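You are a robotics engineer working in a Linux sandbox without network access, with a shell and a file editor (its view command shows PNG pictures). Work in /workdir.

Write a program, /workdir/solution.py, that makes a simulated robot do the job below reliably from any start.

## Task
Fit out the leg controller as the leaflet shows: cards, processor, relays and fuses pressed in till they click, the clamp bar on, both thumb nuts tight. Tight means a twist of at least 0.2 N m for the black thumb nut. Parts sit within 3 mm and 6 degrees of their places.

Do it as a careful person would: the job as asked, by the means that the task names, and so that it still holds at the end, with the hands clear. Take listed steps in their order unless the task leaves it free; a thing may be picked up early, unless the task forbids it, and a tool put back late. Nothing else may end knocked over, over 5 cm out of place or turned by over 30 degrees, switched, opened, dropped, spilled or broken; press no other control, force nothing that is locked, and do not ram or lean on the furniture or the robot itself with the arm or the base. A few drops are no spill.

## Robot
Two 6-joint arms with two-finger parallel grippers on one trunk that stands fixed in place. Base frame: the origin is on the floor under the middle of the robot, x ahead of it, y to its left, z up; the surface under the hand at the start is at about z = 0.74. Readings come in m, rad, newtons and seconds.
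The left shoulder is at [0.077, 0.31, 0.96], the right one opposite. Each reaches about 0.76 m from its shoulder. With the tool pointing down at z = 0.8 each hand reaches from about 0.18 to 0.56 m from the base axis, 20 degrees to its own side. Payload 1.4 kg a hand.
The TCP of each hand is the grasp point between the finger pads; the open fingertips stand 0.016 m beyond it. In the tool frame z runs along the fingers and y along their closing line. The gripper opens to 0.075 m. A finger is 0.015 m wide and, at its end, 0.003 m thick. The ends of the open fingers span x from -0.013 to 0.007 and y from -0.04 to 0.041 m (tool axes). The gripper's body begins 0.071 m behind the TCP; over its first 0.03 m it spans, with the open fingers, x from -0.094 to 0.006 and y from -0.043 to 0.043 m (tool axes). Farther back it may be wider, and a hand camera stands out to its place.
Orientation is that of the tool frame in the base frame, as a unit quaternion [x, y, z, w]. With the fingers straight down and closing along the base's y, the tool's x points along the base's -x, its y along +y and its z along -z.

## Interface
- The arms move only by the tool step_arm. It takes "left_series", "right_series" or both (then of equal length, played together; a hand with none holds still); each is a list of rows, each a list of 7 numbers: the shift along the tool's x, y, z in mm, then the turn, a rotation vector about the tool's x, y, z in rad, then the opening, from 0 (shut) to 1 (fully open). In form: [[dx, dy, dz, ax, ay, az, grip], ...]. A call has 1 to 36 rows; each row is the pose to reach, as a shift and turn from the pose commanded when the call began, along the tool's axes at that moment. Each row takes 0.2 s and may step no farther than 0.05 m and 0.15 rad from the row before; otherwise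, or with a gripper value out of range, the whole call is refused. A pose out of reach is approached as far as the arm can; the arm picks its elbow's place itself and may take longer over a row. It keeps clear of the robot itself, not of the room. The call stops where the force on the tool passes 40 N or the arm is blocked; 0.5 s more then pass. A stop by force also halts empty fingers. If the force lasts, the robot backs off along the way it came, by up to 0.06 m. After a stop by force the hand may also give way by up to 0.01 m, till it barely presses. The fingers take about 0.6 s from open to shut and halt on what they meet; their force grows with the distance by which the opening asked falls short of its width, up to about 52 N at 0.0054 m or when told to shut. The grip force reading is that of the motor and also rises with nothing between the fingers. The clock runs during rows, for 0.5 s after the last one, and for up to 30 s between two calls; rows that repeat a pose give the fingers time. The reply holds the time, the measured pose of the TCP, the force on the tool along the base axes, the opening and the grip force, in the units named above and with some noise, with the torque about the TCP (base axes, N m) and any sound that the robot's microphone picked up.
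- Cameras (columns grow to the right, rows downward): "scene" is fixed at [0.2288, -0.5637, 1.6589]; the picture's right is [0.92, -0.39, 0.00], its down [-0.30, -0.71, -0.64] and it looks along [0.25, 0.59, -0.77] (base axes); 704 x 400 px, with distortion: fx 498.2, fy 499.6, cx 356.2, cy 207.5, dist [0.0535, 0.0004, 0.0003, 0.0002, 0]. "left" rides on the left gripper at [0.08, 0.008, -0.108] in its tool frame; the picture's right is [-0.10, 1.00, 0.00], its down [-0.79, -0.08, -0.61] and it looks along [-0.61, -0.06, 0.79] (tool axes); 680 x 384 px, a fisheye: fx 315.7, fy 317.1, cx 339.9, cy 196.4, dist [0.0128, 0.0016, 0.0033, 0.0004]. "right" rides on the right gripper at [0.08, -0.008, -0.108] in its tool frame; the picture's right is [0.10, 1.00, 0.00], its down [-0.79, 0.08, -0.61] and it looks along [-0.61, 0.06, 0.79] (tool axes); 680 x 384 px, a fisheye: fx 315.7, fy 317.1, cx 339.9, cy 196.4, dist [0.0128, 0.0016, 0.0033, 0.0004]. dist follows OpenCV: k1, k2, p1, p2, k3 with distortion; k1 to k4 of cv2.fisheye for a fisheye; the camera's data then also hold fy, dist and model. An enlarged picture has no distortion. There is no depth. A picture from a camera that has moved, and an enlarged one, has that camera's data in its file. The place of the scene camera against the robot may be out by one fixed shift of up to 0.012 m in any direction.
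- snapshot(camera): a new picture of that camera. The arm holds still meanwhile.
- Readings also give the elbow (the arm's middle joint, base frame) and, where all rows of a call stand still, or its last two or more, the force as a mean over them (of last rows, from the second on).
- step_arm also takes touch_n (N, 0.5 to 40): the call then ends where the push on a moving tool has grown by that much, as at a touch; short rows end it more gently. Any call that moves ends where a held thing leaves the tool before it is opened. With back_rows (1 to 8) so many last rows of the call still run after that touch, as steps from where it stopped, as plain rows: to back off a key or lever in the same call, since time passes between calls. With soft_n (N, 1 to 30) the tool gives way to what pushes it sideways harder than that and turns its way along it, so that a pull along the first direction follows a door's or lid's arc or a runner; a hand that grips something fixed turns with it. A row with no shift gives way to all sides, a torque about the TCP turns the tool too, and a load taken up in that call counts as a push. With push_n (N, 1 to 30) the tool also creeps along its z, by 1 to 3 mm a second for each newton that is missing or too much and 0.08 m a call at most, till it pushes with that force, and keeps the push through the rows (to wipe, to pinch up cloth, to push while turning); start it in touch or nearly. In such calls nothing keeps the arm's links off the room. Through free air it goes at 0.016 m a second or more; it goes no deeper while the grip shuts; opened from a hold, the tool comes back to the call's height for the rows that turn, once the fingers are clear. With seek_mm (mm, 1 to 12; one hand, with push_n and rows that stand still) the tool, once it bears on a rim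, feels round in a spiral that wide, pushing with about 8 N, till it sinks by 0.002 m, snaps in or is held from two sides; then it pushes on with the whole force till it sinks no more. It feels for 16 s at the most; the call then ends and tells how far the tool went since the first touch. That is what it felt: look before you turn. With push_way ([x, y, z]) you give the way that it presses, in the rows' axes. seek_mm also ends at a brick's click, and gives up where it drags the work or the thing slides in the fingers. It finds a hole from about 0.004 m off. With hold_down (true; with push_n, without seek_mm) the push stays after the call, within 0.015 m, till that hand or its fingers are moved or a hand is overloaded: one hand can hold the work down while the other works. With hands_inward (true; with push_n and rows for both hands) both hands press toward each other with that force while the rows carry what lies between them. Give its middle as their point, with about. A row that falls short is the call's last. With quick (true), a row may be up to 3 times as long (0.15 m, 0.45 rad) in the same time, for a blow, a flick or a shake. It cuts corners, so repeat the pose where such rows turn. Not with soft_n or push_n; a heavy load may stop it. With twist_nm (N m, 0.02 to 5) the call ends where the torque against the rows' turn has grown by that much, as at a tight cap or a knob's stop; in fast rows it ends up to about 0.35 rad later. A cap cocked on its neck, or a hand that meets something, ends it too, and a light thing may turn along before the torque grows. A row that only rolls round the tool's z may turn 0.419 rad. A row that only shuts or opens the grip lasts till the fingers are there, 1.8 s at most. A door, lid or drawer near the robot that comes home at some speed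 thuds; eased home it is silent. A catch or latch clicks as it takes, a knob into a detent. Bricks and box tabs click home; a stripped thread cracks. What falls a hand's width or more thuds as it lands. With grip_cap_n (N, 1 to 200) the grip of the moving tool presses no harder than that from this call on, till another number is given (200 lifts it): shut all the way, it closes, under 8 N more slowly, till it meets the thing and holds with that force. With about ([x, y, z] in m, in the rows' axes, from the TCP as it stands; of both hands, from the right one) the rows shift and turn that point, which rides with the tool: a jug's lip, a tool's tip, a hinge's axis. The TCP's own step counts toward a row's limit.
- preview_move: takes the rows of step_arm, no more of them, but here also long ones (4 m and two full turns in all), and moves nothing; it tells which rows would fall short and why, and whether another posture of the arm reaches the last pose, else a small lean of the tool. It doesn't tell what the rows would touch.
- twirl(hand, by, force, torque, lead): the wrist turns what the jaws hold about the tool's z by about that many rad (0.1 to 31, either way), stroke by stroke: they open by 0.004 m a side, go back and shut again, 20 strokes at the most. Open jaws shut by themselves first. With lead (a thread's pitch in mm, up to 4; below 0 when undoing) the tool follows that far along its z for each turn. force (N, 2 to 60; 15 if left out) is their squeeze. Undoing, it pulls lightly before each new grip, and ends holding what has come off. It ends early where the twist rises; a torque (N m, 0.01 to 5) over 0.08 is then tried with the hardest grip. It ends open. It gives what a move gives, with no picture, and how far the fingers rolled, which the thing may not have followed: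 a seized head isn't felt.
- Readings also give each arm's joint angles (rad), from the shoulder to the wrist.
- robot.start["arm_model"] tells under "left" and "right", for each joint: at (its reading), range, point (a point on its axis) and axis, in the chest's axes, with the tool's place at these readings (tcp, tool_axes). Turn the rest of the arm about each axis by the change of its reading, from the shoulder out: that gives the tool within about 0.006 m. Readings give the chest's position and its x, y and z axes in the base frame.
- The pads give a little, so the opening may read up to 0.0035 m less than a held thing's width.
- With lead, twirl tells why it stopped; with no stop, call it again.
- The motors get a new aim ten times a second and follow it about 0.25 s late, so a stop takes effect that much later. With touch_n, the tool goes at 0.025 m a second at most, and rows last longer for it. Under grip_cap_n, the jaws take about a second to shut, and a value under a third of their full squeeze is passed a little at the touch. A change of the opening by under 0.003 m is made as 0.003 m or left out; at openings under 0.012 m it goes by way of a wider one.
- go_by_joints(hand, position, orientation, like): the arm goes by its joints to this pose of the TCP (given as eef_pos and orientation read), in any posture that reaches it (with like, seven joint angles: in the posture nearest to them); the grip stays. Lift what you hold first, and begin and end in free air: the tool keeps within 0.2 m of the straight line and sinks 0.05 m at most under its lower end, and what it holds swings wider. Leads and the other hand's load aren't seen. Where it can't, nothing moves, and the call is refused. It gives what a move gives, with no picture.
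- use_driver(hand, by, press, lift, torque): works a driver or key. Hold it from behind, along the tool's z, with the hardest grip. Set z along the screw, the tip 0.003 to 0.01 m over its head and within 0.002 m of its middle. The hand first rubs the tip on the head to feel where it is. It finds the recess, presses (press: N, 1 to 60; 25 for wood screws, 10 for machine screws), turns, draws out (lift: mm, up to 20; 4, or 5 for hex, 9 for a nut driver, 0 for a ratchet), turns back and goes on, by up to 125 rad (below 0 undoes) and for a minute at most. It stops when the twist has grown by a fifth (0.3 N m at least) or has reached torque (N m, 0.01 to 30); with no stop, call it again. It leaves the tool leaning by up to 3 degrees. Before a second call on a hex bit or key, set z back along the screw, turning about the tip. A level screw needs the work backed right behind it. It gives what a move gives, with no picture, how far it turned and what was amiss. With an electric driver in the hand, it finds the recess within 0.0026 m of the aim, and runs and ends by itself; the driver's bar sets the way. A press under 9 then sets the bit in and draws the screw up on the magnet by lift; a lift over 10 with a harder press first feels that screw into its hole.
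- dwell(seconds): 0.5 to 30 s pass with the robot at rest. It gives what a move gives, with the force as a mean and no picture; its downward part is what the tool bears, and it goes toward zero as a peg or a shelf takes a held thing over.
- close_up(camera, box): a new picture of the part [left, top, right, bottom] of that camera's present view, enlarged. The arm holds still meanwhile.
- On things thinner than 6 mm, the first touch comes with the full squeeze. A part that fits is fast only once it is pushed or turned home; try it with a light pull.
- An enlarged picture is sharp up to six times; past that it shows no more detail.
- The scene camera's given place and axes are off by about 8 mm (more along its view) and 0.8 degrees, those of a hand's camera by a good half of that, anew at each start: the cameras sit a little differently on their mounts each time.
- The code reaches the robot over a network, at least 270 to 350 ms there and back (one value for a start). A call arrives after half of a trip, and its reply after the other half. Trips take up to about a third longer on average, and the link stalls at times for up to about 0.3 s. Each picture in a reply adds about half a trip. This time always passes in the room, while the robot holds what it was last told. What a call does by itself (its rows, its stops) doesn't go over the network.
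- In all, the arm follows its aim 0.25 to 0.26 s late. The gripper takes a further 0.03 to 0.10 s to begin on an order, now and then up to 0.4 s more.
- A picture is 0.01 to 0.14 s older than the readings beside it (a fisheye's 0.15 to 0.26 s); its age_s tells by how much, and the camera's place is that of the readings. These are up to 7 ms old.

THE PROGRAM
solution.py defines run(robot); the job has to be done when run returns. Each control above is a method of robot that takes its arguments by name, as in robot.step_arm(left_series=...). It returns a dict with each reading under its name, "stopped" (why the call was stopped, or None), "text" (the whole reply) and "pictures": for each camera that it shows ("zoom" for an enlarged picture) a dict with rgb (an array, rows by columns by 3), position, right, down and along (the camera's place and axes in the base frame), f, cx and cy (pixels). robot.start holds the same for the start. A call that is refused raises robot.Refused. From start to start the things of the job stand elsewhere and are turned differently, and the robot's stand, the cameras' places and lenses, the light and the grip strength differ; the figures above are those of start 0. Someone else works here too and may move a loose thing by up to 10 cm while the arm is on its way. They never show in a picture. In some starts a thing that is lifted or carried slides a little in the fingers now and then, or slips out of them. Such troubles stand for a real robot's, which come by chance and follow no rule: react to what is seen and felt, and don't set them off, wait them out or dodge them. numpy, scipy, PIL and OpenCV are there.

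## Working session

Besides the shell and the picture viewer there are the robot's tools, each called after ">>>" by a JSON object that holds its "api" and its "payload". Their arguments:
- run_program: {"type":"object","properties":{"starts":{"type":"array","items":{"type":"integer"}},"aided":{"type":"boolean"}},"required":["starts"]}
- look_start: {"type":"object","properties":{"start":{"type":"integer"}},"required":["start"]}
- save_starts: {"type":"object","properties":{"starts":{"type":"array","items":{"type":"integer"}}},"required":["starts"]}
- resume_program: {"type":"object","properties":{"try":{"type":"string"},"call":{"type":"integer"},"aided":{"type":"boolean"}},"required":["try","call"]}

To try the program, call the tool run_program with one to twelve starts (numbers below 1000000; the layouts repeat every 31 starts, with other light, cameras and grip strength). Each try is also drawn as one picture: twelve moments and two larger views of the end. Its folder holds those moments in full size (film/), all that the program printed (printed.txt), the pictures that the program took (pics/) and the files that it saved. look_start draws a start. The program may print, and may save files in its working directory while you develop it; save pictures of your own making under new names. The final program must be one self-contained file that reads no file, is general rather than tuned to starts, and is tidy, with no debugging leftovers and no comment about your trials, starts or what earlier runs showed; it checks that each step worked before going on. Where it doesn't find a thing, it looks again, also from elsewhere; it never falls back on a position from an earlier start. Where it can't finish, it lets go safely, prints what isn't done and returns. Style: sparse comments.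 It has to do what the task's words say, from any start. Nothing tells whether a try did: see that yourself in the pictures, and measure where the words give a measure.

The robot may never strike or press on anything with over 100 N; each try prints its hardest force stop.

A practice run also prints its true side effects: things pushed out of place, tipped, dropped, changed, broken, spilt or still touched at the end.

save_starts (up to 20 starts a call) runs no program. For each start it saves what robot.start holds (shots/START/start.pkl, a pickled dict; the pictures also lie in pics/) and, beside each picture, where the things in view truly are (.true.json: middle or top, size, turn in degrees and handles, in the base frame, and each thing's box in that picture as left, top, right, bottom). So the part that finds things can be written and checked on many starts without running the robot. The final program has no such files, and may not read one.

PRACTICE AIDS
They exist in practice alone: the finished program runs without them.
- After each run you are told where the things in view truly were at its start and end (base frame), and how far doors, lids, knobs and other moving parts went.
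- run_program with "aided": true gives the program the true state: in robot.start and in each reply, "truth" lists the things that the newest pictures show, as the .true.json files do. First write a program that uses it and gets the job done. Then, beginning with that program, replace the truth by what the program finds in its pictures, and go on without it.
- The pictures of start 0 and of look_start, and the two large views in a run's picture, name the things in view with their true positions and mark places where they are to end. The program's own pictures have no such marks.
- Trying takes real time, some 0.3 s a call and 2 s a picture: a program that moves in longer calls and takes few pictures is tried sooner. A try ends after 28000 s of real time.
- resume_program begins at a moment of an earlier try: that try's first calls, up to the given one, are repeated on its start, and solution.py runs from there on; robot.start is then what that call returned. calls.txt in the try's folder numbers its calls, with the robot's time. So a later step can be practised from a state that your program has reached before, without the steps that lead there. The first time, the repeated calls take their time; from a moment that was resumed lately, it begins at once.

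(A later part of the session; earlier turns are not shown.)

```bash
cd /workdir; cat src/65_hands* src/70_job*
```

```text
# ---------------------------------------------------------------- taking, handing on and letting go

class Handler(Scout):
    def surroundings(self, part, arm):
        """What may hide or border on a part, as this arm's camera sees it."""
        other = self.other(arm)
        hands = [(gripper_model(round(other.gap * 2) / 2), other.pose)] * (norm(other.pose[:3, 3] - part.centre) < 250)
        return self.world.things([part], part.centre, 90 + part.model.radius) + hands

    def sight(self, part, T, view, error):
        """The part's pose in a view, if it is near T; T itself where too little of it shows."""
        model, others = part.model, self.surroundings(part, view.arm)
        for starts, reach in (([T], error), (around(T, view, 7), 8), (around(T, view, 14), 9)):
            fit = best_fit(model, starts, [view], others, reach, held=stiffness(1.5, [reach / 2, reach / 2, reach / 3]))
            share, area = overlap(model, fit.T, part.kind.colours[0], view, others)
            DEBUG and print('    sight', round(fit.quality, 2), round(fit.seen), round(share, 2), round(area), (fit.centre - apply(T, model.centre)).round(1), round(part.kind.turn(fit.T, T) / DEG, 1))
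            if fit.seen > 25 and fit.quality * (0.5 + 0.5 * share) > 0.3:
                return fit.T
            if area < 60 and fit.seen < 60:
                return T
        if part.arm:
            raise Trouble(f'the {part.kind.name} does not show as expected')
        self.lose(part, 'is not where it was')

    def close_in(self, arm, part, T, grasp, way, error):
        """Bring the open fingers round a part that is near the pose T, by sight; gives its pose."""
        kind, radius = part.kind, 75 + part.model.radius
        T = self.sight(part, T, self.look(arm, (T @ grasp.T)[:3, 3], radius), error)
        arm.glide(shifted(T @ grasp.T, 22 * way), 13, 5, within=2.5, tries=1)
        T = self.sight(part, T, self.look(arm, (T @ grasp.T)[:3, 3], radius), 2.5)
        goal = T @ grasp.T
        arm.glide(goal, 8, 3, within=1.2)
        if norm(arm.pose[:3, 3] - goal[:3, 3]) > 3.5:
            raise Trouble(f'the fingers did not get round the {kind.name}')
        return T

    def shut_on(self, arm, part, T, grasp):
        """Shut the fingers on a part at the pose T, which they set square and in their middle."""
        arm.grip(0)
        DEBUG and print('    shut', round(arm.gap, 1), grasp.width)
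        if arm.gap < 0.4 * grasp.width:
            raise Trouble(f'the fingers missed the {part.kind.name}')
        held, planned = inv(arm.pose) @ T, inv(grasp.T)
        held = turned(held, np.cross(held[:3, :3] @ grasp.T[:3, 1], EY), np.zeros(3))
        held[1, 3] = planned[1, 3]
        part.arm, part.held, part.width, arm.part = arm, held, grasp.width, part

    def track(self, part, view, fresh=False):
        """Follow a part that may have slid between the fingers; gives how well it then fits the view."""
        model, tool, others = part.model, part.arm.pose, self.surroundings(part, part.arm)
        x, y, z = tool[:3, :3].T
        error = 2.5 if fresh else 1.5
        along = np.outer(y, y)
        across = np.eye(3) - along
        held = np.linalg.inv(np.block([[(0.6 * DEG) ** 2 * across + (3 * error * DEG) ** 2 * along, 0 * along],
                                       [0 * along, error ** 2 * across + 0.4 ** 2 * along]]))

        def fitted(T, reach):
            fit = fit_pose(model, T, [view], others, reach, held)
            return self.world.score(part.kind, fit, others), fit.T

        score, T = fitted(part.pose, 2.5)
        if score < 0.35:
            starts = [shifted(turned(part.pose, y * a * DEG, tool[:3, 3] + 8 * z), d)
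                      for a in (0, -18, 18) for d in (0, -7 * x, 7 * x, -7 * z, 7 * z)]
            slid = max((fitted(start, 5) for start in starts), key=lambda found: found[0])
            if slid[0] > max(1.3 * score + 0.06, 0.3):
                score, T = slid
        shown = np.cross(apply(T, model.centre) - part.centre, unit(part.centre - view.T[:3, 3]))
        DEBUG and print('    hold', round(score, 2), fmt(inv(part.pose) @ T), round(part.arm.gap, 1), round(norm(shown), 1))
        if score > 0.15 and (fresh or norm(shown) > 0.6 or part.kind.turn(T, part.pose) > 2 * DEG):
            part.held = inv(tool) @ T
        return score

    def check_hold(self, part, fresh=False):
        """See, in free air, whether and how the part sits in the fingers."""
        arm, kind = part.arm, part.kind
        if arm.empty:
            self.lose(part, 'has left the fingers')
        view = self.look(arm, arm.pose[:3, 3], 50 + part.model.radius)
        score = self.track(part, view, fresh)
        as_thick = part.width - 3.6 < arm.gap < part.width + 1
        if kind is not BARS and (score < 0.3 or not as_thick):
            found = self.world.recognise(kind, part.centre, [view], self.surroundings(part, arm), [part.pose])
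            held = inv(arm.pose) @ found.T
            if found.score > max(1.3 * score + 0.08, 0.42 if as_thick else 0.25) and \
                    (kind.round or np.abs(held[1, :3]).max() > 0.98):
                DEBUG and print('    rehold', round(found.score, 2), fmt(inv(part.pose) @ found.T))
                part.held, score = held, found.score
        if not as_thick:
            part.width = arm.gap + 1
            if score < 0.25:
                raise Awkward(f'the {kind.name} sits askew in the fingers')

    def let_go(self, arm, width, distance=40):
        """Open the fingers a little and draw them away."""
        arm.relax()
        self.release(arm)
        arm.grip(width + 2 * RELEASE)
        start = arm.pose
        self.withdraw(arm, way_up(start), distance)

    def withdraw(self, arm, way, distance):
        start = arm.pose
        steps = [d for d in (1, 3, 6, 10, 15, 21, 28, 36, 45, 55) if d < distance] + [distance]
        aims = [shifted(start, d * way) for d in steps]
        arm.play([arm.command(T) for T in aims if arm.joints_at(T)[1] > -0.03] or [arm.aim])

    def pick(self, part, arm, grasp):
        goal = part.T @ grasp.T
        way = way_up(goal)
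        stand_off = pick_costs(arm, self.heights(part), goal[None], np.array([grasp.width]))[1][0]
        part.tried.append(goal)
        self.park(self.other(arm))
        arm.opening = min(grasp.width + 2 * stand_off, FULL_GAP)
        self.go(arm, shifted(goal, 45 * way))
        part.T = self.close_in(arm, part, part.T, grasp, way, 4)
        self.shut_on(arm, part, part.T, grasp)
        self.withdraw(arm, EZ, 45)
        arm.play([arm.aim] * 2)
        self.check_hold(part, fresh=True)

    def hand_over(self, part, grasp, T):
        giver, taker = part.arm, self.other(part.arm)
        self.park(taker)
        self.go(giver, T @ inv(part.held))
        before, width = part.held, part.width
        self.check_hold(part)
        if norm(apply(inv(before) @ part.held, part.model.centre) - part.model.centre) > 1.5:
            return
        goal = part.pose @ grasp.T
        taker.opening = min(grasp.width + 2 * RELEASE, FULL_GAP)
        self.go(taker, backed(goal, 55))
        try:
            T = self.close_in(taker, part, part.pose, grasp, -goal[:3, 2], 6)
            self.shut_on(taker, part, T, grasp)
        except Trouble:
            taker.grip(grasp.width + 2 * RELEASE)
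            self.withdraw(taker, -taker.pose[:3, 2], 55)
            raise
        giver.part = None
        giver.grip(width + 2 * RELEASE)
        self.withdraw(giver, -giver.pose[:3, 2], 55)
        self.park(giver)
        taker.play([taker.aim])
        self.check_hold(part, fresh=True)

    def set_down(self, part):
        """Lay a held part on a clear spot of the table."""
        arm, kind, heights = part.arm, part.kind, self.heights()
        wire = kind.model.wire(4.0)
        spots = np.array(list(itertools.product(range(340, 620, 20), range(-440, 441, 20), [TABLE + 1])), float)
        lying = []
        for T in kind.tumbled(np.eye(4)):
            pts = apply(T, wire)
            foot = pts[pts[:, 2] < pts[:, 2].min() + 1.2]
            if np.ptp(foot[:, :2], axis=0).min() > 0.4 * np.ptp(pts[:, 2]):
                lying.append(shifted(T, -apply(T, kind.body) * [1, 1, 0] - pts[:, 2].min() * EZ))
        lying = np.array([pose(rot(EZ * k * math.pi / 6)) @ T for T in lying for k in range(12)])
        for room in (60, 30, 10):
            ring = np.array([(r * math.cos(a), r * math.sin(a), 0) for a in np.arange(24) * math.pi / 12
                             for r in np.linspace(0, kind.model.radius + room, 8)])
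            clear = spots[heights.above(spots[:, None] + ring, 8).min(1) > 0]
            clear = clear[np.argsort(np.linalg.norm(clear - [440, SIDE[arm.hand] * 120, TABLE], axis=1))[:60:3]]
            poses = np.array([shifted(T, spot) for spot in clear for T in lying]).reshape(-1, 4, 4) @ inv(part.held)
            cost = pick_costs(arm, heights, poses, np.full(len(poses), part.width))[0] if len(poses) else [np.inf]
            if np.isfinite(min(cost)):
                goal = poses[np.argmin(cost)]
                self.park(self.other(arm))
                self.go(arm, shifted(goal, 45 * EZ))
                arm.glide(shifted(goal, -EZ), 12, 4, within=1.5)
                self.let_go(arm, part.width)
                return
        raise Trouble(f'there is no place to lay the {kind.name}')
# ---------------------------------------------------------------- the job

class Fitter(Handler):
    def free_seats(self, kind):
        taken = [p.seat[:3, 3] for p in self.world.parts if p.seat is not None]
        return [seat for seat in kind.seats if all(norm(seat[:3, 3] - t) > 1 for t in taken)]

    def route(self, kind, seats, part):
        return Route(self.arms, self.heights(part), kind, [self.world.chassis @ seat for seat in seats])

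    def fetch(self, kind, seats):
        """Pick up a part of that kind."""
        world = self.world
        for attempt in range(3):
            if not world.loose(kind):
                self.survey(wander=50)
        if not world.loose(kind):
            raise Trouble(f'no {kind.name} was found')
        part = min(world.loose(kind), key=lambda p: (len(p.tried), -p.centre[2]))
        self.inspect(part)
        cost, arm, grasp = self.route(kind, seats, part).start(part, self.heights(part), part.tried)
        DEBUG and print('  plan', kind.name, round(cost, 1), arm and (arm.hand, fmt(grasp.T), grasp.width, fmt(part.T @ grasp.T)))
        if arm is None:
            part.tried.append(np.eye(4))
            raise Trouble(f'the {kind.name} cannot be gripped')
        self.pick(part, arm, grasp)
        return part

    def bring(self, part, seats):
        """Hand the part on till it is held so that it can go onto a seat; gives that seat."""
        kind = part.kind
        route = self.route(kind, seats, part)
        for _ in range(6):
            T = inv(part.held)
            lever = norm((T[:3, 3] + 8 * T[:3, 2])[:2] * (1 - T[:2, 1] ** 2))
            hold = Grasps(T[None], *np.array([[part.width], [0], [lever], [0]]))
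            direct = route.seat_costs(part.arm, hold)[:, :, 0]
            cost, _, grasp, place = route.handover(part.arm, hold, direct.min())
            DEBUG and print('  bring', part.arm.hand, round(direct.min(), 1), round(cost, 1), grasp is not None and (fmt(grasp.T), fmt(place)))
            if grasp is not None:
                self.hand_over(part, grasp, place)
            elif np.isfinite(cost):
                i, k = np.unravel_index(direct.argmin(), direct.shape)
                return seats[i] @ kind.symmetries[k]
            else:
                break
        raise Awkward(f'the {kind.name} is held awkwardly')

    def tool_at(self, part, seat, offset):
        return self.world.chassis @ seat @ pose(None, offset) @ inv(part.held)

    def offset(self, part, seat):
        return (inv(self.world.chassis @ seat) @ part.pose)[:3, 3]

    def watch(self, part, seat):
        """Look how the held part stands to its seat."""
        if part.arm.empty:
            self.lose(part, 'has left the fingers')
        view = self.look(part.arm, apply(self.world.chassis @ seat, [0, 0, 10]), 80 + part.model.radius)
        self.track(part, view)
        DEBUG and print('    offset', fmt(inv(self.world.chassis @ seat) @ part.pose))
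        return self.offset(part, seat)

    def hover(self, part, seat):
        self.park(self.other(part.arm))
        self.go(part.arm, self.tool_at(part, seat, [0, 0, part.kind.travel + 25]))
        self.watch(part, seat)

    def land(self, part, seat, aside):
        """Lower the part to just over its seat's mouth."""
        arm, top = part.arm, part.kind.travel
        arm.glide(self.tool_at(part, seat, [*aside, top + 10]), 9, 4, within=2.5, tries=1)
        self.watch(part, seat)
        arm.glide(self.tool_at(part, seat, [*aside, top + 2]), 4.5, 2, within=1.5)
        DEBUG and print('    landed', fmt(inv(self.world.chassis @ seat) @ part.pose), aside)

    def enter(self, part, seat):
        """Set the part's pins into their slots."""
        arm, top, aside = part.arm, part.kind.travel, np.zeros(2)
        for _ in range(4):
            self.land(part, seat, aside)
            arm.feel(10, 3 if part.kind is PROCESSORS else 4)
            *off, height = self.watch(part, seat)
            if 'snap' in arm.heard or (height < top - 1.2 and norm(off) < 2.5):
                return
            aside = self.random.uniform(-1, 1, 2) - np.clip(0.25 * np.array(off), -1, 1)
            self.withdraw(arm, EZ, top + 18 - height)
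        raise Awkward(f'the {part.kind.name} does not find its slots')

    def press(self, part, seat):
        """Push harder and harder till the part clicks home."""
        arm = part.arm
        for force in (12, 15, 18, 21, 25, 30):
            if 'snap' in arm.heard:
                break
            try:
                arm.push(self.tool_at(part, seat, [0, 0, 1]), force, (self.world.chassis @ seat)[:3, 3])
            except Trouble:
                if arm.empty:
                    break
            DEBUG and print('    press', force, fmt(inv(self.world.chassis @ seat) @ part.pose), arm.force, round(angle(arm.aim[:3, :3], arm.reading[:3, :3]), 2))

    def plug_in(self, part, seat):
        part.arm.heard = ''
        self.enter(part, seat)
        self.press(part, seat)
        return 'snap' in part.arm.heard

    def lay_bar(self, part, seat):
        """Put the bar down over both studs."""
        arm = part.arm
        for aside in (0, 0, 2.5, -2.5, 5, -5):
            self.land(part, seat, [aside, 0])
            arm.feel(8, 3)
            height = self.watch(part, seat)[2]
            if 3 < height < part.kind.travel - 4:
                arm.push(self.tool_at(part, seat, [0, 0, 0]), 6, (self.world.chassis @ seat)[:3, 3])
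                height = self.watch(part, seat)[2]
                arm.relax()
            ends = apply(inv(self.world.chassis @ seat) @ part.pose, [(x, 0, 0) for x, _ in POSTS])
            if height < 3.5 and ends[:, 2].max() < 9:
                return False
            self.withdraw(arm, EZ, part.kind.travel + 22 - min(ends[:, 2]))
        raise Awkward('the clamp bar does not go over the studs')

    def confirm(self, part, seat, arm, clicked):
        """See that a part that has been let go sits in its place."""
        views = [self.look(arm, part.centre, 80 + part.model.radius)]
        while True:
            others = self.world.things([part], part.centre, 90 + part.model.radius)
            found = self.world.refine(part.kind, self.world.chassis @ seat, views, others, 4)
            off = (inv(self.world.chassis @ seat) @ found.T)[:3, 3]
            DEBUG and print('  seated', round(found.score, 2), fmt(inv(self.world.chassis @ seat) @ found.T))
            if found.score > 0.25 and norm(off) < 2.5 and (clicked or len(views) > 1 and off[2] < (2 if part.kind is BARS else 1)):
                part.seat = seat
                return
            if len(views) > 2:
                break
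            views.append(self.view_of(part.centre, 170 + part.model.radius, 80 + part.model.radius, views))
        if clicked:
            part.seat = seat
        else:
            raise Trouble(f'the {part.kind.name} is not home')

    def fit(self, kind):
        seats = self.free_seats(kind)
        part = next((arm.part for arm in self.arms if arm.part), None) or self.fetch(kind, seats)
        seat = self.bring(part, seats)
        arm = part.arm
        self.hover(part, seat)
        clicked = self.lay_bar(part, seat) if kind is BARS else self.plug_in(part, seat)
        self.let_go(arm, part.width)
        arm.play([arm.aim] * 2)
        self.confirm(part, seat, arm, clicked)

    def regain(self, trouble):
        """Bring the hands into free air and find out how things stand."""
        for arm in self.arms:
            arm.relax()
            if not arm.part and arm.opening < 1:
                arm.grip(arm.gap + 2 * RELEASE)
            if self.clearances(arm, self.heights(), [arm.q, arm.q])[0].min() < 12:
                self.withdraw(arm, EZ if arm.part else way_up(arm.pose), 40)
                arm.play([arm.aim] * 2)
        if isinstance(trouble, Lost):
            self.search_near(trouble.point, 110)
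        for part in [arm.part for arm in self.arms if arm.part]:
            if isinstance(trouble, Awkward):
                self.set_down(part)
            else:
                self.check_hold(part)

    def persist(self, action, *args):
        """Do a step, and try again after whatever goes wrong."""
        trouble = None
        for _ in range(12):
            try:
                if trouble:
                    self.regain(trouble)
                return action(*args)
            except (Trouble, self.robot.Refused) as error:
                DEBUG and print('TROUBLE', type(error).__name__, error)
                trouble = error
        raise trouble
```

```bash
cd /workdir; cat src/45_space* src/55_grasps*
```

```text
# ---------------------------------------------------------------- room to move

def hand_points():
    """Points on the fingers' ends and on the rest of the hand; the last column is the finger (-1, 1) or 0."""
    zs, swept, thick = np.array(FINGER[::-1]).T
    ends, rest = [], []
    for z in (16, 13, 10, 6, 2, -3, -9, -15, -22, -30, -38, -46, -56):
        edge, out = np.interp(z, zs, swept), np.interp(z, zs, thick)
        across = np.linspace(edge, FINGER_EDGE, int((FINGER_EDGE - edge) / (4 if z > 0 else 8 if z > -25 else 14)) + 2)
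        (ends if z > -25 else rest).extend((x, s * y, z, s) for x in across for y in (0, out) for s in (-1, 1))
    rest += [(x, y, z, 0) for x in np.linspace(-94, 6, 8) for y in np.linspace(-48, 48, 8) for z in (-66, -80)
             if z == -66 or x in (-94, 6) or abs(y) == 48]
    rest += [(-44 + 32 * math.cos(a), 32 * math.sin(a), z, 0) for a in np.arange(8) * math.pi / 4
             for z in range(-95, -215, -22)]
    rest += [(x, y, z, 0) for x in (64, 80, 98) for y in (-22, 0, 22) for z in (-92, -112, -132)]
    rest += [(x, y, -130, 0) for x in (0, 16, 32, 48) for y in (-14, 14)]
    return np.array(ends), np.array(rest)


FINGER_POINTS, BODY_POINTS = hand_points()
HAND_POINTS = np.vstack([FINGER_POINTS[::3], BODY_POINTS])
TIP_POINTS = FINGER_POINTS[FINGER_POINTS[:, 2] == TIP_Z]


def hand_at(poses, gaps, points):
    sideways = np.reshape(gaps, (-1, 1, 1)) / 2 * points[None, :, 3:] * poses[:, None, :3, 1]
    return spread(poses, points[:, :3]) + sideways


def swept_edge(z):
    return np.minimum(0.92 * z - 20.2, 1.85 * z + 13.5)


def hand_distance(pts, gap, spare=0.0):
    """How far points in the tool's frame are from the fingers, which may open by `spare` a side, and from the rest."""
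    x, y, z = pts[..., 0], np.abs(pts[..., 1]), pts[..., 2]
    most = functools.partial(functools.reduce, np.maximum)
    out = y - gap / 2
    thick = np.minimum(np.maximum(5.55 - 0.183 * z, 3.5 - 0.41 * z), 22.8)
    finger = most([z - TIP_Z, x - FINGER_EDGE, 0.73 * (swept_edge(z) - x), pad_relief(z) - out,
                   0.95 * (out - thick - spare), -56 - z])
    palm = most([np.abs(x + 44) - 50, y - np.maximum(48, gap / 2 + 23), np.abs(z + 67) - 13])
    wrist = most([np.hypot(x + 44, y) - 32, np.abs(z + 150) - 70])
    camera = most([np.abs(x - 80) - 18, y - 22, np.abs(z + 113) - 21])
    stalk = most([np.abs(x - 21) - 41, y - 14, np.abs(z + 130) - 16])
    return finger, functools.reduce(np.minimum, [palm, wrist, camera, stalk])


def hands_apart(A, gap_a, B, gaps_b, spare=4.0):
    """The play between a hand at A and each of the hands at B; their bodies count as larger than they are."""
    gaps_b = np.broadcast_to(gaps_b, len(B))
    play = np.full(len(B), -1.0)
    i = np.arange(len(B))
    to_a = np.float32(inv(A) @ B)
    for points, margin in ((BODY_POINTS[::5], 7), (FINGER_POINTS, 0), (BODY_POINTS, 7)):
        found = np.full(len(i), np.inf)
        for poses, gap, other in ((to_a[i], gaps_b[i], gap_a), (np.linalg.inv(to_a[i]), gap_a, gaps_b[i, None])):
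            outer = np.abs(points[:, 1]) > 0
            wide = np.float32(points + np.outer(outer * points[:, 3] * spare, [0, 1, 0, 0]))
            finger, body = hand_distance(hand_at(poses, np.float32(gap), wide), np.float32(other), spare)
            found = np.minimum(found, np.minimum(finger - margin / 2, body - 7).min(1, initial=np.inf))
        play[i] = np.where(play[i] < 0, found, np.minimum(play[i], found))
        i = i[found > 0]
    return play


def arm_links(hand, q):
    joints = fk(hand, q)[1]
    return np.vstack([np.linspace(joints[2], joints[3], 6), np.linspace(joints[3], joints[4], 3)])


class Heights:
    """For every spot of the table, the top of whatever lies within each of several distances."""
    CORNER, SIZE = np.array([150, -780]), np.array([750, 1560])
    RADII = np.array([0, 1, 2, 3, 5, 8, 14])

    def __init__(self, things):
        top = np.full(self.SIZE, TABLE, np.float32)
        for model, T in things:
            wire = apply(T, model.wire(1.0))
            (x0, y0), (x1, y1) = np.floor(wire[:, :2].min(0)), np.ceil(wire[:, :2].max(0))
            spots = np.stack(np.meshgrid(np.arange(x0, x1), np.arange(y0, y1), [TABLE]), -1).reshape(-1, 3)
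            eye = np.array([(x0 + x1) / 2, (y0 + y1) / 2, TABLE + 20000])
            depth = model.cast(apply(inv(T), eye), (spots - eye) @ T[:3, :3] / 20000)[0]
            spots[:, 2] = np.maximum(eye[2] - depth, TABLE)
            pts = np.vstack([wire, spots])
            np.maximum.at(top.reshape(-1), self.cells(pts), np.float32(pts[:, 2]))
        self.tops = [top.reshape(-1)]
        for r in range(1, self.RADII[-1] + 1):
            top = cv2.dilate(top, cv2.getStructuringElement(cv2.MORPH_CROSS if r % 2 else cv2.MORPH_RECT, (3, 3)))
            if r in self.RADII:
                self.tops.append(top.reshape(-1))

    def cells(self, pts):
        ij = np.clip((pts[..., :2] - self.CORNER + 0.5).astype(np.int32), 0, self.SIZE - 1)
        return ij[..., 0] * self.SIZE[1] + ij[..., 1]

    def above(self, pts, within=0):
        """How high each point is over all that lies within that distance of it."""
        return pts[..., 2] - self.tops[int(np.searchsorted(self.RADII, within))][self.cells(pts)]

    def sideways(self, pts):
        """For each set of points, how far it could shift sideways without touching; -1 if it touches already."""
        cells, z = self.cells(pts), pts[..., 2]
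        free = sum((top[cells] < z).all(-1) for top in self.tops[:5])
        return np.r_[-1, self.RADII][free]

    def room(self, poses, gaps):
        """The sideways play of the fingers at each tool pose; -1 where they would touch."""
        gaps = np.broadcast_to(gaps, len(poses))
        play = np.full(len(poses), -1)
        i = np.flatnonzero(self.above(hand_at(poses, gaps, TIP_POINTS)).min(1) > 0.4)
        play[i] = self.sideways(hand_at(poses[i], gaps[i], FINGER_POINTS))
        return play

    def crowding(self, poses, gaps):
        """What it costs that the rest of the hand comes near things at each tool pose; inf where it is too near."""
        pts = hand_at(poses, gaps, BODY_POINTS)
        near, far = BODY_POINTS[:, 2] > -60, BODY_POINTS[:, 2] < -85
        free = np.minimum((self.above(pts, 8) + 8 * near - 6 * far).min(1), self.above(pts[:, far], 14).min(1))
        return np.where(free > 8, 2 * np.maximum(1 - (free - 8) / 20, 0) ** 2, np.inf)

    def in_sight(self, eyes, target):
        steps = np.linspace(14, 110, 17)[:, None]
        return (self.above(target + unit(eyes - target)[:, None] * steps) > 0).all(1)


def vantage(arm, heights, target, distance, seen_from=(), raised=17 * DEG):
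    """Joint readings from which the hand's camera sees the target well, and not as the earlier views did."""
    grid = np.array([(0.0, 0.0)] + [(t * DEG, a * 22.5 * DEG) for t in (14, 27, 40, 52) for a in range(16)])
    tilt, azimuth = grid.T
    back = np.c_[np.sin(tilt) * np.cos(azimuth), np.sin(tilt) * np.sin(azimuth), np.cos(tilt)]
    aside = frame([0, -math.sin(raised), math.cos(raised)], EY).T
    rolls = np.array([rot(EZ * a * 15 * DEG) @ aside for a in range(24)])
    R = (np.array([frame(-b, np.array([0.31, 0.95, 0])) for b in back])[:, None] @ rolls).reshape(-1, 3, 3)
    back, tilt = np.repeat(back, 24, axis=0), np.repeat(tilt, 24)
    for far in distance * np.array([1, 1.3, 1.7, 2.2]):
        eyes = target + far * back
        poses = poses_of(R, eyes) @ inv(arm.mount)
        q, margin = arm.joints(poses)
        i = np.flatnonzero((margin > 0.08) & (poses[:, 0, 3] > 230) & (poses[:, 2, 2] < -0.3))
        i = i[heights.above(hand_at(poses[i], FULL_GAP, HAND_POINTS), 14).min(1) > 25]
        if len(i):
            cost = 0.25 * np.abs(q[i] - arm.q).sum(1) + 2 * tilt[i] ** 2 + 0.2 * np.abs(q[i, 4:]).sum(1)
            cost += 3 * ~heights.in_sight(eyes[i], target) + 3 * np.maximum(0.25 - margin[i], 0)
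            for eye in seen_from:
                cost += 6 * np.maximum(0.65 - np.arccos(np.clip(back[i] @ unit(eye - target), -1, 1)), 0)
            return q[i[cost.argmin()]], cost.min() + 4 * (far / distance - 1)
    return None, np.inf
# ---------------------------------------------------------------- grasps, and the way from hand to hand

HANDOVER_COST = 3.0
RELEASE = 4.0    # how far each finger opens to let go
NUT_WIDTH, STROKE_STEP = 25.4, 0.115


class Grasps:
    """Poses of the tool in a part's frame; alike ones are of the same `sort`."""

    def __init__(self, T, width, cost, lever, sort):
        self.T, self.width, self.cost, self.lever, self.sort = T, width, cost, lever, sort

    def __len__(self):
        return len(self.cost)

    def __getitem__(self, i):
        return Grasps(self.T[i], self.width[i], self.cost[i], self.lever[i], self.sort[i])

    def costing(self, cost):
        return Grasps(self.T, self.width, cost, self.lever, self.sort)

    @staticmethod
    def joined(sets):
        return Grasps(*[np.concatenate([getattr(g, a) for g in sets]) for a in ('T', 'width', 'cost', 'lever', 'sort')])

    def under(self, symmetries):
        return Grasps.joined([Grasps(S @ self.T, self.width, self.cost, self.lever, self.sort * 32 + k)
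                              for k, S in enumerate(symmetries)])

    def varied(self, count):
        """The cheapest grasp of each sort, cheapest first."""
        order = np.argsort(self.cost, kind='stable')[:np.isfinite(self.cost).sum()]
        return self[order[np.sort(np.unique(self.sort[order], return_index=True)[1])[:count]]]


def face_grasps(kind, number, axis, ranges, cost):
    low, high = np.array(ranges, float).T
    middle, width, across = (low + high) / 2, high[axis] - low[axis], np.eye(3)[axis]
    lines = [np.linspace(a, b, min(int((b - a) / 1.5), 60) + 1) if k != axis and b - a > 2 else [(a + b) / 2]
             for k, (a, b) in enumerate(ranges)]
    face = np.array(list(itertools.product(*lines))) - middle
    pitch = max(3.0, (high - low).max() / 16)
    wire, sets = kind.model.wire(2.5), []
    for k, side in itertools.product(range(24), (1, -1)):
        R = frame(rot(across * k * 15 * DEG) @ np.roll(across, 1), side * across)
        x, _, z = (face @ R).T
        reach = x.max() // pitch + 2
        spots = np.array([(a, 0, z.min() + depth - TIP_Z) for a in np.arange(-reach, reach + 1) * pitch
                          for depth in (5, 6.2, 7.4, 8.6, 10, 12, 14, 17, 20, 24, 28) if depth < np.ptp(z) + 8])
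        x, z = x - spots[:, :1], z - spots[:, 2:]
        touched = (z < TIP_Z - 1.2) & (z > -12) & (x < FINGER_EDGE - 1.2) & (x > swept_edge(z) + 1.6)
        share = touched / (touched.sum(1, keepdims=True) + 1e-9)
        centre = share @ face
        size = np.sqrt(np.maximum(share @ (face * face).sum(1) - (centre * centre).sum(1), 0))
        finger, body = hand_distance(((wire - middle) @ R)[None] - spots[:, None], width)
        i = np.flatnonzero((size > 1.9) & (finger.min(1) > -0.75) & (body.min(1) > 8))
        for spare in (1.5, 5.5):
            poses = poses_of(np.tile(R, (len(i), 1, 1)), middle + spots[i] @ R.T)
            i = i[kind.model.distance(hand_at(poses, width + 2 * spare, FINGER_POINTS)).min(1, initial=9) > 0.9]
        lever = np.linalg.norm((centre[i] + middle - kind.model.centre * EZ)[:, :2] * (1 - across[:2]), axis=1)
        costs = cost + 3 * np.maximum(1 - size[i] / 5, 0) + 0.6 * np.linalg.norm(centre[i], axis=1) / kind.model.radius
        place = np.round(centre[i] @ R / (2 * pitch)) @ [1, 0, 40] + 400
        sets.append(Grasps(poses_of(np.tile(R, (len(i), 1, 1)), middle + spots[i] @ R.T), np.full(len(i), width),
                           costs, lever, ((number * 24 + k) * 2 + (side > 0)) * 1000 + place.astype(int)))
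    return Grasps.joined(sets)


@functools.lru_cache(None)
def grasps_of(kind):
    return Grasps.joined([face_grasps(kind, number, *face) for number, face in enumerate(kind.faces)])


def posture_costs(arm, poses, ways=()):
    """What it costs the arm to reach each pose and to leave it by the given shifts; inf where it cannot."""
    margin = arm.joints(poses)[1]
    for way in ways:
        margin = np.minimum(margin, arm.joints(poses_of(poses[:, :3, :3], poses[:, :3, 3] + way))[1] + 0.04)
    return np.where(margin > 0.06, 8 * np.maximum(0.25 - margin, 0), np.inf)


def way_up(poses):
    """The steepest direction that lies between the fingers."""
    y = poses[..., :3, 1]
    return unit(EZ - y * y[..., 2:] - 0.01 * poses[..., :3, 2])


def pick_costs(arm, heights, poses, widths):
    """What it costs to shut the fingers at each pose, and how far each finger should stand off beforehand."""
    ways = way_up(poses)
    cost = posture_costs(arm, poses, [45 * ways, 45 * EZ]) + 3 * poses[:, 2, 1] ** 2 + 0.4 * (1 + poses[:, 2, 2])
    i = np.flatnonzero(np.isfinite(cost) & (poses[:, 2, 2] < 0.05) & (ways[:, 2] > 0.5))
    i = i[heights.above(hand_at(poses[i], widths[i] + 4, TIP_POINTS)).min(1) > 0.4]
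    cost[i] += heights.crowding(poses[i], widths[i] + 8)
    i = i[np.isfinite(cost[i])]
    play, stand_off = np.full(len(poses), -1.0), np.zeros(len(poses))
    for spare in (2.0, 3.0, 4.0, 5.5):
        room = np.minimum(heights.room(poses[i], widths[i] + 2 * spare) + 0.3, spare - 0.5)
        better = i[room > play[i]]
        play[better], stand_off[better] = room[room > play[i]], spare
        i = i[(room >= spare - 0.5)]
    i = np.flatnonzero(play > 0)
    aslant = i[ways[i, 2] < 0.98]
    for back in (6, 14, 28):
        raised = poses_of(poses[aslant, :3, :3], poses[aslant, :3, 3] + back * ways[aslant])
        play[aslant[heights.room(raised, widths[aslant] + 2 * stand_off[aslant]) < 0]] = -1
    cost[i] += 0.6 * np.maximum(1.5 - heights.above(hand_at(poses[i], widths[i] + 2 * stand_off[i],
                                                             FINGER_POINTS)).min(1), 0)
    return np.where(play > 0, cost + np.interp(play, [0.3, 1.3, 2.4, 3.5, 5], [5, 2.2, 0.9, 0.3, 0]), np.inf), stand_off


def blindness(grasps):
    """What it costs to hold the bar so that neither hole shows between the camera and the fingers."""
    x, _, z = spread(np.linalg.inv(grasps), [(x, 0, BAR_HEIGHT / 2) for x, _ in POSTS]).T
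    return np.interp(np.arctan2(80 - x, z + 108) / DEG, [4, 8, 26, 32], [2.5, 0, 0, 2.5]).min(0)


def seat_costs(arm, heights, kind, seat, grasps):
    """What it costs to set a part on a seat with each grasp, for each way round that it fits."""
    poses = (seat @ kind.symmetries[:, None] @ grasps.T).reshape(-1, 4, 4)
    widths = np.tile(grasps.width, len(kind.symmetries))
    cost = np.full(len(poses), np.inf)
    i = np.flatnonzero(poses[:, 2, 2] < 0.05)
    cost[i] = posture_costs(arm, poses[i], [EZ * (kind.travel + 25), 35 * way_up(poses[i])]) + 3 * (1 + poses[i, 2, 2])
    cost[i[heights.above(hand_at(poses[i], widths[i], TIP_POINTS)).min(1, initial=0) < 0]] = np.inf
    i = np.flatnonzero(np.isfinite(cost))
    cost[i] += heights.crowding(poses[i], widths[i] + 2 * RELEASE)
    play = np.minimum(heights.room(poses[i], widths[i] + 2 * RELEASE) + 1, heights.room(poses[i], widths[i]))
    play[heights.above(hand_at(poses[i], widths[i], FINGER_POINTS)).min(1, initial=np.inf) < 1.5] = -1
    cost[i] += np.where(play > 0, np.interp(play, [1, 2, 3, 5], [2.5, 1, 0.4, 0]), np.inf)
    if kind is BARS:
        cost += np.tile(blindness(grasps.T), len(kind.symmetries))
    return cost.reshape(len(kind.symmetries), -1) + grasps.cost + grasps.lever * kind.fussiness


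def nut_strokes(arms, heights, seat):
    """The best way to turn a nut on its seat: (arm, the tool's poses along one clockwise stroke)."""
    turns = np.array([pose(rot(-EZ * k * STROKE_STEP)) for k in range(2 * round(2 * math.pi / STROKE_STEP))])
    options = [(np.inf, None, None)]
    for arm, lean in itertools.product(arms, np.arange(-60, 61, 7.5) * DEG):
        R = rot(EY * lean) @ DOWN
        poses = seat @ turns @ pose(R, 10.5 * EZ - 10 * R[:, 2])
        cost = posture_costs(arm, poses, [8 * EZ, 35 * EZ]) + heights.crowding(poses, NUT_WIDTH + 12)
        cost[heights.above(hand_at(poses, NUT_WIDTH + 12, FINGER_POINTS)).min(1) < 1] = np.inf
        for n in range(4, 22):
            each = np.lib.stride_tricks.sliding_window_view(cost, n).max(1)
            i = int(each.argmin())
            options.append((each[i] + 4 / ((n - 2) * STROKE_STEP) + 3 * lean ** 2, arm, poses[i:i + n]))
    return min(options, key=lambda option: option[0])[1:]


def handover_costs(grasp, takers):
    """What it costs to take a part, with each of several grasps, from a hand that holds it so."""
    play = hands_apart(grasp.T, grasp.width, takers.T, takers.width, RELEASE)
    return np.where(play > 1.5, HANDOVER_COST + np.interp(play, [1.5, 3, 6], [3, 1, 0]), np.inf)


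TURNS = Rotation.random(500, random_state=1).as_matrix()
MEETING_PLACES = np.array(list(itertools.product((340, 400, 460), (-90, 0, 90), (860, 930))), float)


def meeting(giver, taker, heights, held, taken):
    """The pose of a part at which one hand can take it from the other, and what that costs."""
    def costs(poses):
        cost = 0.008 * np.abs(poses[:, 2, 3] - TABLE - 115)
        for arm, grasp in ((giver, held), (taker, taken)):
            tool = poses @ grasp.T
            cost += posture_costs(arm, tool, [-55 * tool[:, :3, 2]]) + 0.5 * np.maximum(tool[:, 2, 2], 0)
        for i in np.argsort(cost)[:min(40, np.isfinite(cost).sum())]:
            tools = np.array([backed(poses[i] @ g.T, d) for g in (held, taken) for d in (0, 55)])
            pts = hand_at(tools, 50, HAND_POINTS)
            links = [arm_links(arm.hand, arm.joints_at(T)[0]) for arm, T in ((giver, tools[0]), (taker, tools[2]))]
            if heights.above(pts, 14).min() > 35 and pts[..., 0].min() > 200 and \
                    np.linalg.norm(links[0][:, None] - links[1], axis=2).min() > 130:
                return poses[i], cost[i]
        return None, np.inf

    T, cost = costs(poses_of(np.repeat(TURNS, len(MEETING_PLACES), 0), np.tile(MEETING_PLACES, (len(TURNS), 1))))
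    jitter = np.random.default_rng(0).normal(size=(400, 6))
    for scale in (1.0, 0.5) * (T is not None):
        near = poses_of(Rotation.from_rotvec(jitter[:, :3] * 0.2 * scale).as_matrix() @ T[:3, :3],
                        T[:3, 3] + jitter[:, 3:] * 20 * scale)
        T, cost = min((T, cost), costs(near), key=lambda option: option[1])
    return T, max(cost, 0)


class Route:
    """The cheapest ways to get a part of one kind onto one of the given seats."""

    def __init__(self, arms, heights, kind, seats):
        self.arms, self.heights, self.kind, self.seats = arms, heights, kind, seats
        self.grasps = grasps_of(kind)
        self.direct = {arm: self.seat_costs(arm, self.grasps).min((0, 1)) for arm in arms}
        self.ends = {}

    def other(self, arm):
        return self.arms[1 - self.arms.index(arm)]

    def seat_costs(self, arm, grasps):
        return np.array([seat_costs(arm, self.heights, self.kind, seat, grasps) for seat in self.seats])

    def all_round(self, grasps, count):
        grasps = grasps.varied(count)
        return grasps.under(self.kind.symmetries).varied(2 * count) if self.kind.round else grasps

    def takers(self, arm, handovers):
        """Grasps of this arm with what it costs to finish from each, with so many more handovers."""
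        if (arm, handovers) not in self.ends:
            if handovers == 0:
                ends = self.all_round(self.grasps.costing(self.direct[arm]), 260)
            else:
                onward = self.takers(self.other(arm), handovers - 1)[:120]
                ends = self.all_round(self.grasps, 500)
                ends = ends[np.random.default_rng(0).permutation(len(ends))[:150]]
                cost = [(handover_costs(ends[i], onward) + onward.cost).min(initial=np.inf) for i in range(len(ends))]
                ends = ends.costing(ends.cost + cost + 1).varied(150)
            self.ends[arm, handovers] = ends
        return self.ends[arm, handovers]

    def handover(self, giver, holds, bound):
        """The cheapest of these holds to be handed on, if under `bound`: (cost, hold, the taker's grasp, where)."""
        best, taker = (bound, None, None, None), self.other(giver)
        for more in range(3):
            if not len(holds) or holds.cost[0] + (HANDOVER_COST + 1) * (more + 1) > best[0]:
                break
            takers, pairs = self.takers(taker, more), []
            limit = best[0]
            for i in range(len(holds)):
                some = np.flatnonzero(holds.cost[i] + HANDOVER_COST + takers.cost < limit)
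                costs = holds.cost[i] + handover_costs(holds[i], takers[some]) + takers.cost[some]
                pairs += [(costs[j], i, some[j]) for j in np.argsort(costs)[:8] if costs[j] < limit]
                limit = min(limit, costs.min(initial=np.inf) + 3)
            for cost, i, j in sorted(pairs)[:25]:
                if cost + 0.5 < best[0]:
                    T, extra = meeting(giver, taker, self.heights, holds[i], takers[j])
                    if cost + extra < best[0]:
                        best = cost + extra, holds[i], takers[j], T
        return best

    def start(self, part, heights, shunned=()):
        """The cheapest way to pick the part up: (cost, arm, grasp, how far the fingers stand off)."""
        grasps = self.grasps.under(self.kind.symmetries) if self.kind.round else self.grasps
        poses, options, picks = part.pose @ grasps.T, [(np.inf, None, None)], {}
        for arm in self.arms:
            cost = pick_costs(arm, heights, poses, grasps.width)[0]
            for tried in shunned:
                cost += 1.5 * ((np.einsum('nij,ij->n', poses[:, :3, :3], tried[:3, :3]) > 2.8) &
                               (np.linalg.norm(poses[:, :3, 3] - tried[:3, 3], axis=1) < 12))
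            total = cost + np.resize(self.direct[arm], len(cost))
            options.append((total.min(), arm, grasps[total.argmin()]))
            picks[arm] = grasps.costing(cost + grasps.cost).varied(120)
        for arm in self.arms:
            cost, hold, _, _ = self.handover(arm, picks[arm], min(option[0] for option in options))
            if hold is not None:
                options.append((cost, arm, hold))
        return min(options, key=lambda option: option[0])
```

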